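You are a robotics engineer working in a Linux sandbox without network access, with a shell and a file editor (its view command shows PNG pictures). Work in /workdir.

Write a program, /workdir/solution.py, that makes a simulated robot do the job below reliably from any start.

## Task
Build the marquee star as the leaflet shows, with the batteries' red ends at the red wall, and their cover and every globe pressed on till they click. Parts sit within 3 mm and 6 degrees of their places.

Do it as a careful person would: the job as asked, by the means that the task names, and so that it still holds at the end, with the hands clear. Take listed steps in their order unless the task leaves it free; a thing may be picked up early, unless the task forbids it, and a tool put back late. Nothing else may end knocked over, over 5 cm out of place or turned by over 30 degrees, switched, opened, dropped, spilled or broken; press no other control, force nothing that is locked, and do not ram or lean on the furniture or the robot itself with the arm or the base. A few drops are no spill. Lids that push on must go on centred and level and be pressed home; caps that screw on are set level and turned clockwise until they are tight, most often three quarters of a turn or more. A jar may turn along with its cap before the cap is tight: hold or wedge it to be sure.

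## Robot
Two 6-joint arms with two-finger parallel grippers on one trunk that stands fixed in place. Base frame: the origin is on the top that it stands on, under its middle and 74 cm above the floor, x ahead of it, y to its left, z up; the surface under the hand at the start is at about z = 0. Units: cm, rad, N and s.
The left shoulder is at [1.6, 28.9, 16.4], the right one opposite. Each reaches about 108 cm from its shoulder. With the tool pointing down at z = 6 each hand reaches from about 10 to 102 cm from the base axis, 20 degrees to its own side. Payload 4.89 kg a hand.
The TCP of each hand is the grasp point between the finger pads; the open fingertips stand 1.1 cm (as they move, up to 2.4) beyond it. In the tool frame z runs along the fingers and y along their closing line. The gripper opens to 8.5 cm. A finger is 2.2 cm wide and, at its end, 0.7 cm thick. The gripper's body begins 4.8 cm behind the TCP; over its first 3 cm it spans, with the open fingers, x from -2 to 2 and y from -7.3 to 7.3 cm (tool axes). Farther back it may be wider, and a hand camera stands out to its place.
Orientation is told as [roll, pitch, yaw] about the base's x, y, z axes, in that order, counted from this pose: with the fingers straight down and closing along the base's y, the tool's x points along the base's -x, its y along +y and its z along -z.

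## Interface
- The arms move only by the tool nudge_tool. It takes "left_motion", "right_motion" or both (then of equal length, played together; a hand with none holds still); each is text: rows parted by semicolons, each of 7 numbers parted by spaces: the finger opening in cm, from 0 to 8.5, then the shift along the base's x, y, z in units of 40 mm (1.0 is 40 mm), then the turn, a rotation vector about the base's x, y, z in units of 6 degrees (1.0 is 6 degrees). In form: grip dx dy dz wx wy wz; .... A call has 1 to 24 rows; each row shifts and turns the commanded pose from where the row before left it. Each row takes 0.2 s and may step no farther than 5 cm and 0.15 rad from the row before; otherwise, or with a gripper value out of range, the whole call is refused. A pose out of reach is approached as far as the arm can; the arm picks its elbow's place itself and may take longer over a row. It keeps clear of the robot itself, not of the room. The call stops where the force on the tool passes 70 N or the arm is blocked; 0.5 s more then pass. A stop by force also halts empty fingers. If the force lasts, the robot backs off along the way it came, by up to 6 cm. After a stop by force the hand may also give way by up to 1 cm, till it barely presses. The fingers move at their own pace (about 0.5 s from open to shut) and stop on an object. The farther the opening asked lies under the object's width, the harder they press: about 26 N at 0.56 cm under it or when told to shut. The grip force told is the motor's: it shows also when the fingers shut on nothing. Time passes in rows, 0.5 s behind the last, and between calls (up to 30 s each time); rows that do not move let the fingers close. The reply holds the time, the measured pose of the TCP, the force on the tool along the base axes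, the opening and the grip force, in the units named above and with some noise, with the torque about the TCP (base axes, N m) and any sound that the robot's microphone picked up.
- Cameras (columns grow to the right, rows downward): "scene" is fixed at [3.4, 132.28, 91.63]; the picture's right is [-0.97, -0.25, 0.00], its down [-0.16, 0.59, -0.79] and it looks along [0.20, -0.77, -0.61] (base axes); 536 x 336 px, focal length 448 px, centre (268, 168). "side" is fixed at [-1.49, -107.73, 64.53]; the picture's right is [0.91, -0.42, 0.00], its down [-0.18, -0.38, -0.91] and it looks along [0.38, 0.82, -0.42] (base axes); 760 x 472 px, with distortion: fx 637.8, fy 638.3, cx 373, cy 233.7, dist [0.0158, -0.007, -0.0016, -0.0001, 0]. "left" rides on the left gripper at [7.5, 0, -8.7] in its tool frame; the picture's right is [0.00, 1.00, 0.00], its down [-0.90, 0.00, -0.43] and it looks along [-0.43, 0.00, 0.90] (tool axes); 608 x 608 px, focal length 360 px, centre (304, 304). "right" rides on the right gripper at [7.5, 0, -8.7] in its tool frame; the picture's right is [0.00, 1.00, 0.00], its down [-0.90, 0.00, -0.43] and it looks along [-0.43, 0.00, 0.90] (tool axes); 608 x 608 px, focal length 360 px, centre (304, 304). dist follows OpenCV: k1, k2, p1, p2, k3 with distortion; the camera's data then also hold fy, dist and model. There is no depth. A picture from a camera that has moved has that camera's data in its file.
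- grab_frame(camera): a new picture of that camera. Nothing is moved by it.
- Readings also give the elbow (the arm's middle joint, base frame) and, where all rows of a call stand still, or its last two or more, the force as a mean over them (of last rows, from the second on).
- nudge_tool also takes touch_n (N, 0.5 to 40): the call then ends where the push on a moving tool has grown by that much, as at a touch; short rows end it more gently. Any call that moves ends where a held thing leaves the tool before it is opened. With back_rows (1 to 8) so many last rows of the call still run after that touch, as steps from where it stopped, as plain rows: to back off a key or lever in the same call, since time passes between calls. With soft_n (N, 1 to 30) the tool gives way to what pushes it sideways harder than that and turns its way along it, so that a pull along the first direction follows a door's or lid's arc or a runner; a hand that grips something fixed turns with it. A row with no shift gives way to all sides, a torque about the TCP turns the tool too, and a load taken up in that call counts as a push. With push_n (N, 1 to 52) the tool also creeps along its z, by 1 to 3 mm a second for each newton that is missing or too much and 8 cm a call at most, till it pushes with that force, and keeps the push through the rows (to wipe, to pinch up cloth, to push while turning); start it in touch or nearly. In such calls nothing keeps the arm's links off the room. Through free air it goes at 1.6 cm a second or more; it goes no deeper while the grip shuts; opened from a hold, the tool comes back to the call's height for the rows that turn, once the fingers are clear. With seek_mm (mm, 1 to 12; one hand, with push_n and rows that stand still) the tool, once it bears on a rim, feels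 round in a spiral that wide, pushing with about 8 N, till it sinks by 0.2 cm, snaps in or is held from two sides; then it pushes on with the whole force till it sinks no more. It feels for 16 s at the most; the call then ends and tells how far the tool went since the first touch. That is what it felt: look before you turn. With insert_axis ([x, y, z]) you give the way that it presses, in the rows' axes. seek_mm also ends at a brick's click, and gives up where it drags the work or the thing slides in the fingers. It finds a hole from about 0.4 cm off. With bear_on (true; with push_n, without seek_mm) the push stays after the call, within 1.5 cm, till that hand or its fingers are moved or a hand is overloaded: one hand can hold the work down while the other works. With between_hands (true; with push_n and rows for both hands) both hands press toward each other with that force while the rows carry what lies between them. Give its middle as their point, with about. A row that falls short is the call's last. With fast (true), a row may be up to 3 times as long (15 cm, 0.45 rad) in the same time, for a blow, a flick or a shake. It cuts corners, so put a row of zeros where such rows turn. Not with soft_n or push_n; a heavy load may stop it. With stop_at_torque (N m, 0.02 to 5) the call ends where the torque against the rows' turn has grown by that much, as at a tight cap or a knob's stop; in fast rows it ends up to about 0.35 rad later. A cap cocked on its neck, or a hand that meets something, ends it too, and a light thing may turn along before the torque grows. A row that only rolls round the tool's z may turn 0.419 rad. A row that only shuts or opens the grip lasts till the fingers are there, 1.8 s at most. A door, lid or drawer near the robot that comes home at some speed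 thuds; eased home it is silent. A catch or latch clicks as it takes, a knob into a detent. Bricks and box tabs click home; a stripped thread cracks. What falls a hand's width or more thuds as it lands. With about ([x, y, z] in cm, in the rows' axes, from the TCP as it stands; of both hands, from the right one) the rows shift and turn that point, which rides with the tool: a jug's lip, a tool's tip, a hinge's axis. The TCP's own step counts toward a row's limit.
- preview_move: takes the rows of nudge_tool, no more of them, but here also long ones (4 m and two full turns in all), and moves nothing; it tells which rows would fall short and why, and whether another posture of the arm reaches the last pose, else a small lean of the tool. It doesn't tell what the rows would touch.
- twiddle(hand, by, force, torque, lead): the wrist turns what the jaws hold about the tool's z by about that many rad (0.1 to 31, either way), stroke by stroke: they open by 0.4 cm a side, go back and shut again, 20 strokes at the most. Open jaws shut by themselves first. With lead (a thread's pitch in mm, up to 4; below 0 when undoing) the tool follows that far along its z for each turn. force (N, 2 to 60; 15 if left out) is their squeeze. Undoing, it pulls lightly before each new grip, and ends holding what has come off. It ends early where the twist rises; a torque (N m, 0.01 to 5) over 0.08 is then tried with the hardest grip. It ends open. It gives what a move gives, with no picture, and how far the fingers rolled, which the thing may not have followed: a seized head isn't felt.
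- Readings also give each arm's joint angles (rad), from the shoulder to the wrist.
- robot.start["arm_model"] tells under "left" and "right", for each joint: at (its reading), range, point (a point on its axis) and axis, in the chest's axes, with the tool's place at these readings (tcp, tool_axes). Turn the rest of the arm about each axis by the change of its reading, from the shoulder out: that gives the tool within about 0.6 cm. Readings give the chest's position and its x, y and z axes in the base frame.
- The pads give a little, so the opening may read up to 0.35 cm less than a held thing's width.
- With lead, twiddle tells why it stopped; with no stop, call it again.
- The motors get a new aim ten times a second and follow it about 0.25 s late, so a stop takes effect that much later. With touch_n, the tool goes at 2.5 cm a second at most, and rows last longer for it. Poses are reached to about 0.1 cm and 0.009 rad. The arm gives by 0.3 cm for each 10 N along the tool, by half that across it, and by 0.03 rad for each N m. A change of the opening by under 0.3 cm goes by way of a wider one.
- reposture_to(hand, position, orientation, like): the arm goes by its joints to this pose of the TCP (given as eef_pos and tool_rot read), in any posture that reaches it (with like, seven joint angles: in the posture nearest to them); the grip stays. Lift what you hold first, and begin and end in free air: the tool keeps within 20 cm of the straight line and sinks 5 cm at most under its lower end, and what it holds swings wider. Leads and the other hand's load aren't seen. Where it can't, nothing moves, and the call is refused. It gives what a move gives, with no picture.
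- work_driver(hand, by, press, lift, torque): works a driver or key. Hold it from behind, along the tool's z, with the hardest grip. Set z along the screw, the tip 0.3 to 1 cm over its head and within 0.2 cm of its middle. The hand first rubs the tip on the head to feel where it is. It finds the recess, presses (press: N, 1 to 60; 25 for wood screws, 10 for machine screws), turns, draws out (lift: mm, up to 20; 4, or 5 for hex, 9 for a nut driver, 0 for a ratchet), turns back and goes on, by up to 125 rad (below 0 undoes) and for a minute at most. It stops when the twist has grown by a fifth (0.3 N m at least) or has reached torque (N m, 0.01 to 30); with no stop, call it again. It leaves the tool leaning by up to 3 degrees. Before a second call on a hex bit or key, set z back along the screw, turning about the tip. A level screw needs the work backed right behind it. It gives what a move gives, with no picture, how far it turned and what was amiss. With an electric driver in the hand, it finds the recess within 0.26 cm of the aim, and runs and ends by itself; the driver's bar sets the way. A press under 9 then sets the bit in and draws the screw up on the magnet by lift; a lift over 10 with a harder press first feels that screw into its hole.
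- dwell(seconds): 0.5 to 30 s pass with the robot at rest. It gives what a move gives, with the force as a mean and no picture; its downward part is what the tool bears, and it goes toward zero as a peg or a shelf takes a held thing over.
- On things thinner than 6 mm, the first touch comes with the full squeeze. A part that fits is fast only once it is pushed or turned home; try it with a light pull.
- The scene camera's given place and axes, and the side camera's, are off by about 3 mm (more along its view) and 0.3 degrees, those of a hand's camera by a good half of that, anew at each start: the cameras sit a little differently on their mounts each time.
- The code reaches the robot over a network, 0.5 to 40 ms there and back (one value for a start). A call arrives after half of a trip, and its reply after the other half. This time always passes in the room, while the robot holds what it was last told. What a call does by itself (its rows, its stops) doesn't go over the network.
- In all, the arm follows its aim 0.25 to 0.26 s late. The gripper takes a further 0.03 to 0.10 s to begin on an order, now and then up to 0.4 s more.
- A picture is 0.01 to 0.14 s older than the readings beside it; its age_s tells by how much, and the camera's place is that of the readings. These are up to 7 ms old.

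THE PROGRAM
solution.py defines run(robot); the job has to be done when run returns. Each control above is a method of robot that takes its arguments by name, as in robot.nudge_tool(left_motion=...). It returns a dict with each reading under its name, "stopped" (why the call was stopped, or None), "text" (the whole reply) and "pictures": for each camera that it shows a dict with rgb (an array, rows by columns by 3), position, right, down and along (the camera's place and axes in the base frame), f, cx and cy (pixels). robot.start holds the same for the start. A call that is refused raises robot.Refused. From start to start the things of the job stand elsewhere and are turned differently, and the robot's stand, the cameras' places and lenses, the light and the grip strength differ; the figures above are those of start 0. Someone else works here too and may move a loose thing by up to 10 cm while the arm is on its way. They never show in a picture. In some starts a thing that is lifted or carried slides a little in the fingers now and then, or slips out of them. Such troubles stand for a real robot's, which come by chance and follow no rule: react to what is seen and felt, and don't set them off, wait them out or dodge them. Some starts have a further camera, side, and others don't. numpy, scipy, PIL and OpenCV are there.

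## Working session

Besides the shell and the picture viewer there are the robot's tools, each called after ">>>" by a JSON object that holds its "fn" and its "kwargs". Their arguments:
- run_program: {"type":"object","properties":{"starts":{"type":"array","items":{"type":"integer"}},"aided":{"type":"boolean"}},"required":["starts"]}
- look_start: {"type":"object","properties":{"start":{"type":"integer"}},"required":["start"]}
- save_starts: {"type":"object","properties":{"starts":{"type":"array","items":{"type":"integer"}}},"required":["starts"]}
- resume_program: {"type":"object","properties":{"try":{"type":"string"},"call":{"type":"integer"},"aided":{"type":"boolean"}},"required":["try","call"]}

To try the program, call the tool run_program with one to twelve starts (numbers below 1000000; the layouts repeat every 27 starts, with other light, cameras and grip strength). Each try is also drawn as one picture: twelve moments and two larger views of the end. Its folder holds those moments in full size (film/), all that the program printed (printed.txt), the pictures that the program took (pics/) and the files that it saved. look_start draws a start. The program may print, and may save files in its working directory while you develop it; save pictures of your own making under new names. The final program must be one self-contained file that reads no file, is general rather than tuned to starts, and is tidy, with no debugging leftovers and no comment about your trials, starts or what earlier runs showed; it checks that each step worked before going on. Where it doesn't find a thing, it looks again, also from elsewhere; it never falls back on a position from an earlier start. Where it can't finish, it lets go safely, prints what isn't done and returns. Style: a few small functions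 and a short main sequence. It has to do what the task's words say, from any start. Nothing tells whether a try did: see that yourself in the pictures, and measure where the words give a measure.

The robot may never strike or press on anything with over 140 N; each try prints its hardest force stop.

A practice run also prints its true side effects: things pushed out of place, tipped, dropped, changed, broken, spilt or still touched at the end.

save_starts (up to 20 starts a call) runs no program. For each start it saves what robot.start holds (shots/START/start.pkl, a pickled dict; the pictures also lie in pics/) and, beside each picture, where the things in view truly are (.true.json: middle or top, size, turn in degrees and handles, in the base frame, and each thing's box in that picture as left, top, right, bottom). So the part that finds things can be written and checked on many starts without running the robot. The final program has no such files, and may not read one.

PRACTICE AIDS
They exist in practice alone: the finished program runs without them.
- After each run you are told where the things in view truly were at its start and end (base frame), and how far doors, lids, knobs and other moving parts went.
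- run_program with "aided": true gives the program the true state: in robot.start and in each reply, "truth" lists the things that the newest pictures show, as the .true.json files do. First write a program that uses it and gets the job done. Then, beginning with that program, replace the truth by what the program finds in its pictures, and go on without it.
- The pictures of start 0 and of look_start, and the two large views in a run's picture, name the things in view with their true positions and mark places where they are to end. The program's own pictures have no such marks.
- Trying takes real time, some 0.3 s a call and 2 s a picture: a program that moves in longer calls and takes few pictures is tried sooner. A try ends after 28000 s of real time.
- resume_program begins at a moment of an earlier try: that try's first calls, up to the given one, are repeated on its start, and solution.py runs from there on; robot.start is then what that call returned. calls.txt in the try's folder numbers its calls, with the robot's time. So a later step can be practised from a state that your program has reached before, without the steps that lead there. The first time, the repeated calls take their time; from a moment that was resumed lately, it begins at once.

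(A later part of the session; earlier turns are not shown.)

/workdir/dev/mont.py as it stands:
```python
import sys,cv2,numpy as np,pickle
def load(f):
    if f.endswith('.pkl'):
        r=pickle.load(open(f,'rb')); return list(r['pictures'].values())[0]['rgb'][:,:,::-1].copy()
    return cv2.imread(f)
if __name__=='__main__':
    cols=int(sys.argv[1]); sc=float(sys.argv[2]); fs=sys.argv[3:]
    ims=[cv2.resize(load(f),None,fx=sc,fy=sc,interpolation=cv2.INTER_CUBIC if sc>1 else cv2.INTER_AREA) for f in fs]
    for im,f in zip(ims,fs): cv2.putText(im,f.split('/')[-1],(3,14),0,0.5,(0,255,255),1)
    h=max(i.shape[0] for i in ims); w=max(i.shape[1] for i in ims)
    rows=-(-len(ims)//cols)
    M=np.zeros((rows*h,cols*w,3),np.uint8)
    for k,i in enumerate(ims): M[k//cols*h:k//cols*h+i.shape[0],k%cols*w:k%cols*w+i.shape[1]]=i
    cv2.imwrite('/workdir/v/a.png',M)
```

```bash
cd /workdir; mkdir -p src; cat > src/a_head.py <<'E'
"""Builds the marquee star: batteries, cover, face, white globes, pink globes.

Lengths are in cm, angles in rad. A pose is [x, y, z, yaw, pitch]; the right hand fits the
small parts and the left hand the face. Everything is found with the two hand cameras.
"""
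import itertools
from dataclasses import dataclass

import cv2
import numpy as np
from scipy import ndimage
from scipy.optimize import least_squares
from scipy.spatial.transform import Rotation

deg = np.radians
PI = np.pi

# The robot
BASES = {'left': np.array([6.0, 42.0]), 'right': np.array([6.0, -42.0])}
ARM_OFFSET, WRIST_HEIGHT, TIP = 13.3, 24.2, 2.35
SURVEY_HEIGHT, CARRY_HEIGHT = 32.0, 12.0


class Trouble(Exception):
    """A step can't be done."""


def wrap(angle, period=2 * PI):
    return (angle + period / 2) % period - period / 2


def heading(angle):
    return np.stack([np.cos(angle), np.sin(angle)], -1)


def bearing(vector):
    return np.arctan2(vector[1], vector[0])


def gap(a, b):
    return np.linalg.norm(np.asarray(a)[..., :2] - np.asarray(b)[..., :2], axis=-1)


def turned(yaw, pitch=0.0):
    return Rotation.from_euler('yz', [pitch, yaw]).as_matrix()


def tool_axes(pose):
    return turned(*pose[3:]) * [-1, 1, -1]


def placed(points, pose):
    """Points of a thing's own frame in the base frame."""
    return np.asarray(points) @ turned(*pose[3:]).T + pose[:3]


def at_height(pose, z):
    return np.r_[pose[:2], z, pose[3:]]
E
cat > src/b_arm.py <<'E'


# ---------------------------------------------------------------- moving

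class Arm:
    """One arm. It keeps count of the commanded pose (aim, aim_axes), from which all rows start."""

    def __init__(self, robot, side):
        self.robot, self.side, self.base = robot, side, BASES[side]
        self.read(robot.start)
        self.grip = 8.5
        self.aim = self.wound(np.r_[self.pos, bearing(self.axes[:, 1]) - PI / 2, 0])
        self.aim_axes = self.axes

    def read(self, reply):
        self.pos = np.array(reply[self.side + '_eef_pos'], float)
        self.axes = Rotation.from_euler('xyz', reply[self.side + '_tool_rot']).as_matrix() * [-1, 1, -1]
        self.opening = reply[self.side + '_opening']

    def twist(self, pose):
        """How far the last joint is from the middle of its range at this pose."""
        wrist = (pose[:3] - WRIST_HEIGHT * tool_axes(pose)[:, 2])[:2] - self.base
        skew = np.arcsin(min(1.0, ARM_OFFSET / np.linalg.norm(wrist)))
        return pose[3] - bearing(wrist) - np.sign(self.base[1]) * skew

    def wound(self, pose):
        """The same pose, with the yaw that lies within the last joint's range."""
        twist = self.twist(pose)
        return pose + [0, 0, 0, wrap(twist) - twist, 0]

    def rows(self, poses):
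        """The rows that lead from the commanded pose through these poses."""
        rows, pos, axes = [], self.aim[:3], self.aim_axes
        for pose in poses:
            turn = Rotation.from_matrix(tool_axes(pose) @ axes.T).as_rotvec() / deg(6)
            rows.append(' '.join('%.5f' % v for v in [self.grip, *(pose[:3] - pos) / 4, *turn]))
            pos, axes = pose[:3], tool_axes(pose)
        return {self.side + '_motion': '; '.join(rows)}

    def reaches(self, poses):
        try:
            return 'every row is in reach' in self.robot.preview_move(**self.rows(poses))['text']
        except self.robot.Refused:
            return False

    def send(self, poses, **options):
        """One call. Tells whether it ran to its end; self.clicked tells whether something snapped."""
        reply = self.robot.nudge_tool(**self.rows(poses), **options)
        self.read(reply)
        self.clicked = 'snap' in reply['text']
        short = 'out of reach' in reply['text']
        end = np.array(poses[-1], float)
        if short or reply['stopped']:
            way = np.concatenate([np.linspace(a, b, 20) for a, b in zip([self.aim, *poses], poses)])
            end = min(way, key=lambda p: np.linalg.norm(p[:3] - self.pos) + np.linalg.norm(tool_axes(p) - self.axes))
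        self.aim, self.aim_axes = end, tool_axes(end)
        if short or 'is now the measured one' in reply['text']:
            self.aim[:3], self.aim_axes = self.pos, self.axes
        return not (short or reply['stopped'])

    def move(self, *poses, step=3.0, rest=0, **options):
        """Goes through the poses in rows of at most step cm, and then rests for some rows."""
        way = [self.aim]
        for pose in poses:
            change = pose - way[-1]
            count = max(1, np.linalg.norm(change[:3]) / step, np.linalg.norm(change[3:]) / 0.12)
            way += list(np.linspace(way[-1], pose, int(np.ceil(count)) + 1)[1:])
        way = way[1:] + way[-1:] * rest
        if not all(self.send(way[i:i + 24], **options) for i in range(0, len(way), 24)):
            return False
        if rest:
            error = self.pos - self.aim[:3]
            self.aim[:3] += error * np.where(abs(error) > 0.2, 0.8, 0.1)
        return True

    def set_grip(self, opening):
        self.grip = opening
        self.send([self.aim])

    def route(self, goal, height, leaflet=None):
        """Poses that lead to goal. The hand travels upright, well away from the robot and the leaflet."""
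        way = np.linspace(self.aim, goal, 9)
        if gap(self.aim, goal) < 12 and abs(goal[3] - self.aim[3]) < 0.5:
            return [goal]
        way[:, 2], way[:, 4] = height, 0
        for pose in way:
            if leaflet is not None:
                pose[:2] = leaflet.pushed_off(pose[:2], 11)
            for centre, radius in ((np.zeros(2), 20), (self.base, 32)):
                pose[:2] = centre + (pose[:2] - centre) * max(1, radius / gap(pose, centre))
        return [*way, goal]
E
cat > dev/c1.py <<'E'

import pickle
class Leaf:
    def __init__(s,t): s.c=np.array(t['centre'][:2]); s.R=turned(deg(t['yaw']+90))[:2,:2]
    def pushed_off(s,p,m):
        q=(p-s.c)@s.R; h=np.array([9.65,21])+m
        d=h-abs(q)
        if d.min()>0:
            if q[0]+h[0]<d[1]: q[0]=-h[0]
            else: q[1]=np.sign(q[1])*h[1]
        return s.c+s.R@q
def run(robot):
    L,R=Arm(robot,'left'),Arm(robot,'right'); LOG=[]; T={}
    def note(r):
        for t in r['truth']: T[(t['name'],tuple(np.round(np.array(t['centre'])/1).tolist()))]=t
    note(robot.start)
    def shot(a,tag):
        r=robot.grab_frame(camera=a.side); note(r)
        LOG.append(dict(tag=tag,side=a.side,pos=a.pos,axes=a.axes,opening=a.opening,aim=a.aim.copy(),truth=r['truth']))
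    for a in (L,R): a.move(at_height(a.aim,max(SURVEY_HEIGHT,a.aim[2])))
    def station(a,x,y,dyaw,pitch):
        p=np.r_[x,y,SURVEY_HEIGHT,0,0.]; p[3]=-a.twist(p)+deg(dyaw); p[4]=deg(pitch)
        ok=a.move(*a.route(p,SURVEY_HEIGHT),step=4,rest=1)
        if not ok: print('station',a.side,x,y,a.pos)
        shot(a,'survey')
    for s in ((48,25,0,0),(36,25,0,15),(50,52,0,0),(42,60,0,20)): station(L,*s)
    for s in ((52,-40,0,0),(40,-44,15,20),(32,-18,20,20),(22,-2,-30,20),(36,12,-50,15),(48,-12,-20,0)): station(R,*s)
    star=[t for t in T.values() if t['name']=='marquee star'][0]; leaf=Leaf([t for t in T.values() if 'leaflet' in t['name']][0])
    hub=np.array(star['centre'][:2])-1.45*heading(deg(star['yaw']+90))
    for z,dy in ((20,-100),(14,0),(17,110)):
        p=np.r_[hub,z,0,0.]; p[3]=-R.twist(p)+deg(dy)
        if z==20: R.move(*R.route(at_height(p,SURVEY_HEIGHT),SURVEY_HEIGHT),step=4)
        R.move(p,rest=2); shot(R,'cal')
    R.grip=4.0
    for t in list(T.values()):
        n=t['name']
        if not ('globe' in n and 'holder' not in n or 'green' in n or 'cover' in n): continue
        c=np.array(t['centre']); d=c[:2]-R.base; r=np.hypot(*d); ph=bearing(d)
        free='globe' in n and not t['tilt']
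        ys=[ph+deg(k) for k in (0,30,-30,60,-60,90,-90)] if free else sorted([deg(t['yaw']+90*k) for k in range(4)],key=lambda y:abs(wrap(y-ph)))
        res=[]; best=None
        for y in ys[:7 if r<27 else 2]:
            for pt in (0,15,25,35,45):
                pt=pt*(1 if np.cos(y-ph)>-.01 else -1)
                g=R.wound(np.r_[c[:2],0,y,deg(pt)]); g[2]=max(c[2]-.5,.2+1.1*abs(np.sin(g[4]))); g[:3]-=TIP*tool_axes(g)[:,2]
                h=g.copy(); h[:3]-=7*tool_axes(g)[:,2]
                w=R.route(h,CARRY_HEIGHT,leaf)
                if R.reaches(w+[g]):
                    res.append((int(np.degrees(wrap(y-ph))),pt))
                    if best is None or abs(pt)<best[0]: best=(abs(pt),w)
                    break
            else: res.append((int(np.degrees(wrap(y-ph))),None))
            if r>=27 and best: break
        if r<27 or best is None or best[0]: print('REACH',n,'r %.1f ph %.0f'%(r,np.degrees(ph)),res)
        if best and abs((c[:2]-leaf.pushed_off(c[:2],9))).max()<1e-6:
            if not R.move(*best[1],step=4,rest=1): print('move failed',n,R.pos)
            shot(R,n); LOG[-1]['target']=t
    pickle.dump(LOG,open('log.pkl','wb'))
E
cat src/a_head.py src/b_arm.py dev/c1.py > solution.py
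```

```text
(no output)
```

>>> {"fn": "run_program", "kwargs": {"starts": [10,16], "aided": true}}

```text
start 10: the program ran to its end; ended at 94 s after 148 calls; force stops 0; side effects: none; picture: runs/012_start10/film.png
truly, at the start (base frame, cm): marquee star middle [31.3, -5.1, 2.4], turned -94.0 degrees; star face middle [35.2, 29.4, 0.9], turned 15.0 degrees; green battery middle [15.3, -49.1, 0.7], turned -122.0 degrees; green battery middle [4.0, -27.0, 0.7], turned -16.0 degrees; battery cover middle [21.9, -39.5, 0.5], turned -180.0 degrees; pink globe middle [29.7, -23.8, 1.2], turned -148.0 degrees; white globe middle [32.8, -31.9, 2.2], turned -90.0 degrees; pink globe middle [32.8, -41.5, 2.2], turned -90.0 degrees; white globe middle [28.2, -41.4, 1.6], turned -126.0 degrees; pink globe middle [45.5, -26.8, 1.6], turned 157.0 degrees; white globe middle [34.4, -51.5, 1.2], turned -42.0 degrees; pink globe middle [38.3, -31.9, 2.2], turned -90.0 degrees; white globe middle [54.1, -45.1, 1.6], turned -14.0 degrees; pink globe middle [26.4, -47.2, 1.6], turned 164.0 degrees; white globe middle [42.7, -39.3, 1.6], turned 135.0 degrees; star leaflet middle [63.8, -16.7, 13.3], turned -106.0 degrees
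truly, at the end (base frame, cm): marquee star middle [40.5, -5.6, 2.4], turned -93.0 degrees; star face middle [35.2, 29.4, 0.9], turned 15.0 degrees; green battery middle [15.3, -49.1, 0.7], turned -122.0 degrees; green battery middle [4.0, -27.0, 0.7], turned -16.0 degrees; battery cover middle [21.9, -39.5, 0.5], turned -180.0 degrees; pink globe middle [29.7, -23.8, 1.2], turned -148.0 degrees; white globe middle [32.8, -31.9, 2.2], turned -90.0 degrees; pink globe middle [32.8, -41.5, 2.2], turned -90.0 degrees; white globe middle [28.2, -41.4, 1.6], turned -126.0 degrees; pink globe middle [45.5, -26.8, 1.6], turned 157.0 degrees; white globe middle [34.4, -51.5, 1.2], turned -42.0 degrees; pink globe middle [38.3, -31.9, 2.2], turned -90.0 degrees; white globe middle [54.1, -45.1, 1.6], turned -14.0 degrees; pink globe middle [26.4, -47.2, 1.6], turned 164.0 degrees; white globe middle [42.7, -39.3, 1.6], turned 135.0 degrees; globe holder middle [35.6, -36.7, 0.6], turned -90.0 degrees
REACH green battery r 11.7 ph -37 [(5, 35), (-84, None), (95, None), (-174, -35)]
REACH green battery r 15.1 ph 98 [(-23, 25), (66, 35), (-113, -35), (156, -25)]
REACH battery cover r 16.1 ph 9 [(-8, 15), (81, 45), (-98, -45), (171, -15)]
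REACH pink globe r 26.8 ph 1 [(0, 0), (29, 0), (-29, 0), (59, 0), (-59, 0), (90, 0), (-90, 0)]
REACH white globe r 22.2 ph 2 [(0, 15), (29, 15), (-29, 15), (59, 15), (-59, 15), (90, 35), (-90, 15)]
REACH pink globe r 21.1 ph -14 [(0, 15), (29, 15), (-29, 15), (59, 15), (-59, 25), (90, 45), (-90, 35)]

start 16: the program ran to its end; ended at 95 s after 158 calls; force stops 0; side effects: none; picture: runs/012_start16/film.png
truly, at the start (base frame, cm): marquee star middle [34.2, 3.2, 2.4], turned -88.0 degrees; star face middle [31.2, 45.0, 0.9], turned -102.0 degrees; green battery middle [41.7, -22.3, 0.7], turned -157.0 degrees; green battery middle [12.0, 12.5, 0.7], turned 141.0 degrees; battery cover middle [0.9, -24.2, 0.5], turned 31.0 degrees; pink globe middle [28.8, -18.2, 2.2], turned -92.0 degrees; white globe middle [6.4, -12.9, 1.6], turned 99.0 degrees; pink globe middle [14.7, -33.8, 1.6], turned -161.0 degrees; white globe middle [9.1, -19.9, 1.6], turned -6.0 degrees; pink globe middle [34.3, -18.5, 2.2], turned -92.0 degrees; white globe middle [21.2, -41.6, 1.6], turned 38.0 degrees; pink globe middle [34.1, -23.3, 2.2], turned -92.0 degrees; white globe middle [33.8, -32.8, 2.2], turned -92.0 degrees; pink globe middle [31.0, -42.7, 1.2], turned -170.0 degrees; white globe middle [33.9, -28.1, 2.2], turned -92.0 degrees; star leaflet middle [62.1, 6.1, 13.3], turned -90.0 degrees
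truly, at the end (base frame, cm): marquee star middle [34.2, 3.2, 2.4], turned -88.0 degrees; star face middle [31.2, 45.0, 0.9], turned -102.0 degrees; green battery middle [41.7, -22.3, 0.7], turned -157.0 degrees; green battery middle [12.0, 12.5, 0.7], turned 141.0 degrees; battery cover middle [0.9, -24.2, 0.5], turned 31.0 degrees; pink globe middle [28.8, -18.2, 2.2], turned -92.0 degrees; white globe middle [6.4, -12.9, 1.6], turned 99.0 degrees; pink globe middle [14.7, -33.8, 1.6], turned -161.0 degrees; white globe middle [9.1, -19.9, 1.6], turned -6.0 degrees; pink globe middle [34.3, -18.5, 2.2], turned -92.0 degrees; white globe middle [21.2, -41.6, 1.6], turned 38.0 degrees; pink globe middle [34.1, -23.3, 2.2], turned -92.0 degrees; white globe middle [33.8, -32.8, 2.2], turned -92.0 degrees; pink globe middle [31.0, -42.7, 1.2], turned -170.0 degrees; white globe middle [33.9, -28.1, 2.2], turned -92.0 degrees; globe holder middle [31.2, -27.9, 0.6], turned -92.0 degrees
REACH battery cover r 18.5 ph 106 [(15, 15), (-74, 45), (105, -25), (-164, -15)]
REACH pink globe r 12.0 ph 43 [(0, 35), (29, 35), (-29, 45), (59, None), (-59, None), (90, None), (-90, None)]
REACH white globe r 22.3 ph 82 [(0, 15), (29, 15), (-29, 15), (60, 15), (-59, 15), (90, 35), (-90, 15)]
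REACH white globe r 15.2 ph 2 [(0, 25), (29, 25), (-29, 35), (59, 35), (-59, 45), (90, None), (-90, None)]
REACH pink globe r 25.0 ph -2 [(11, 0), (-78, 0), (101, 0), (-168, 0)]
```

```bash
cd /workdir; ls runs
```

```text
003_start0
004_start0
005_start0
006_start0
007_start0
008_start0
009_start0
010_start0
011_start0
012_start10
012_start16
```

View /workdir/runs/012_start10/film.png

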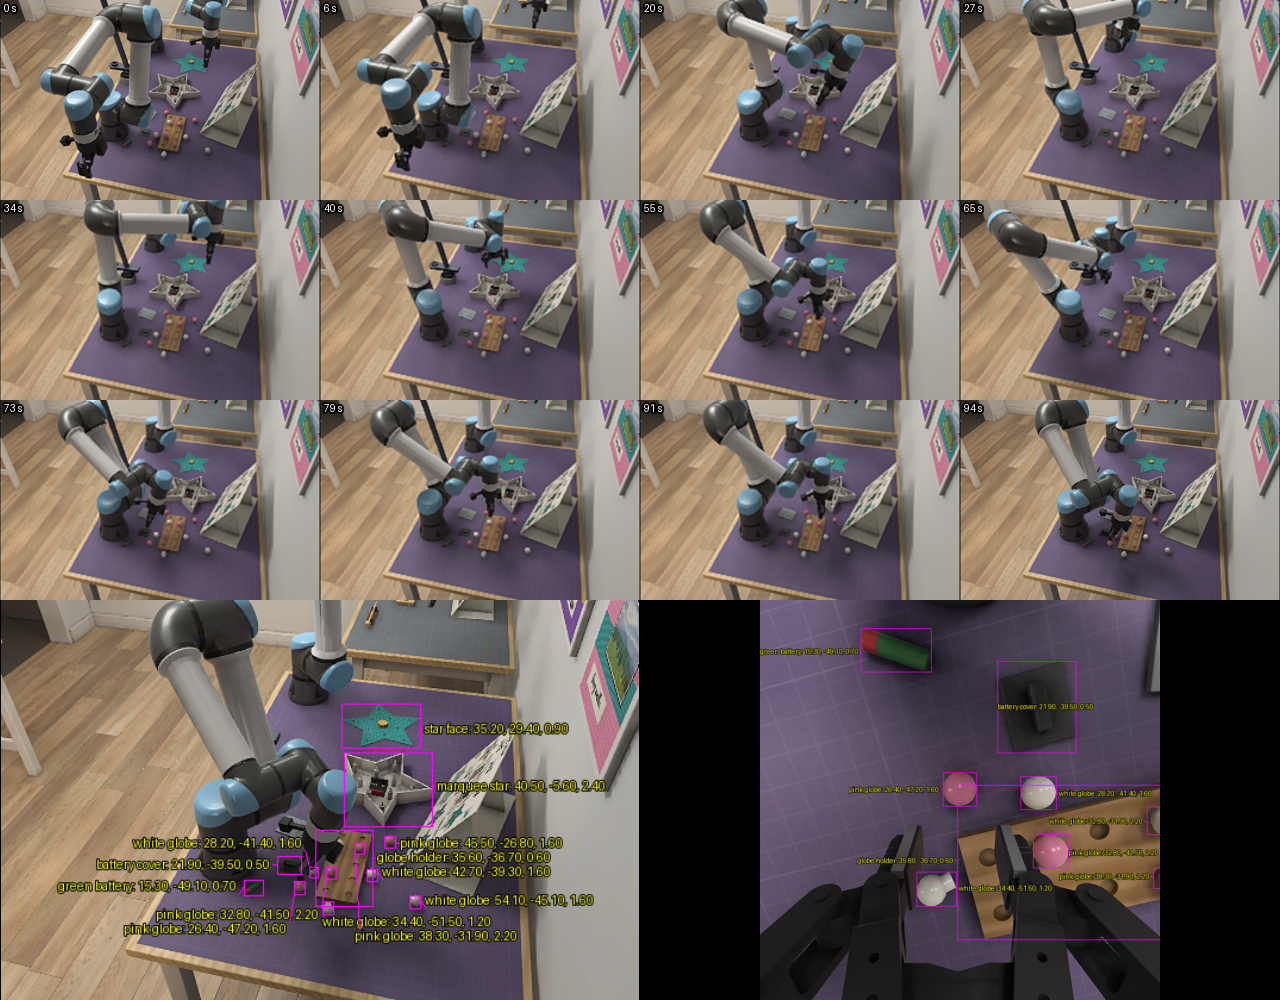

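```bash
cd /workdir; cat > dev/data.py <<'E'
import glob,json,pickle,cv2,numpy as np,re
def load(d):
    LOG=pickle.load(open(d+'/log.pkl','rb'))
    fs=sorted([f for f in glob.glob(d+'/pics/*.png') if int(f.split('/')[-1].split('_')[0])>0],key=lambda f:int(f.split('/')[-1].split('_')[0]))
    assert len(fs)==len(LOG),(d,len(fs),len(LOG))
    for f,l in zip(fs,LOG):
        l['file']=f; l['pic']={k:np.array(v) for k,v in json.load(open(f[:-3]+'json')).items()}
    return LOG
def pic(l):
    return dict(l['pic'],rgb=cv2.imread(l['file'])[...,::-1].copy())
E
python3 - <<'E'
import sys; sys.path.insert(0,'dev')
from data import *
L=load('runs/012_start10')
for l in L: print(l['file'][-14:],l['tag'],[t['centre'] for t in l['truth'] if 'marq' in t['name']])
E
python3 dev/mont.py 6 0.5 $(ls runs/012_start10/pics/*.png | grep -v 000_)
```

```text
s/005_left.png survey [[31.3, -5.1, 2.4]]
s/007_left.png survey [[31.3, -5.1, 2.4]]
s/009_left.png survey [[31.3, -5.1, 2.4]]
s/012_left.png survey [[31.3, -5.1, 2.4]]
/014_right.png survey [[31.3, -5.1, 2.4]]
/017_right.png survey [[31.3, -5.1, 2.4]]
/019_right.png survey [[31.3, -5.1, 2.4]]
/022_right.png survey [[31.3, -5.1, 2.4]]
/024_right.png survey [[31.3, -5.1, 2.4]]
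/027_right.png survey [[31.3, -5.1, 2.4]]
/031_right.png cal [[31.3, -5.1, 2.4]]
/033_right.png cal [[31.3, -5.1, 2.4]]
/036_right.png cal [[31.3, -5.1, 2.4]]
/058_right.png green battery [[40.5, -5.6, 2.4]]
/076_right.png green battery [[40.5, -5.6, 2.4]]
/094_right.png battery cover [[40.5, -5.6, 2.4]]
/097_right.png pink globe [[40.5, -5.6, 2.4]]
/101_right.png white globe [[40.5, -5.6, 2.4]]
/110_right.png pink globe [[40.5, -5.6, 2.4]]
/128_right.png white globe [[40.5, -5.6, 2.4]]
/133_right.png white globe [[40.5, -5.6, 2.4]]
/136_right.png pink globe [[40.5, -5.6, 2.4]]
/160_right.png pink globe [[40.5, -5.6, 2.4]]
```

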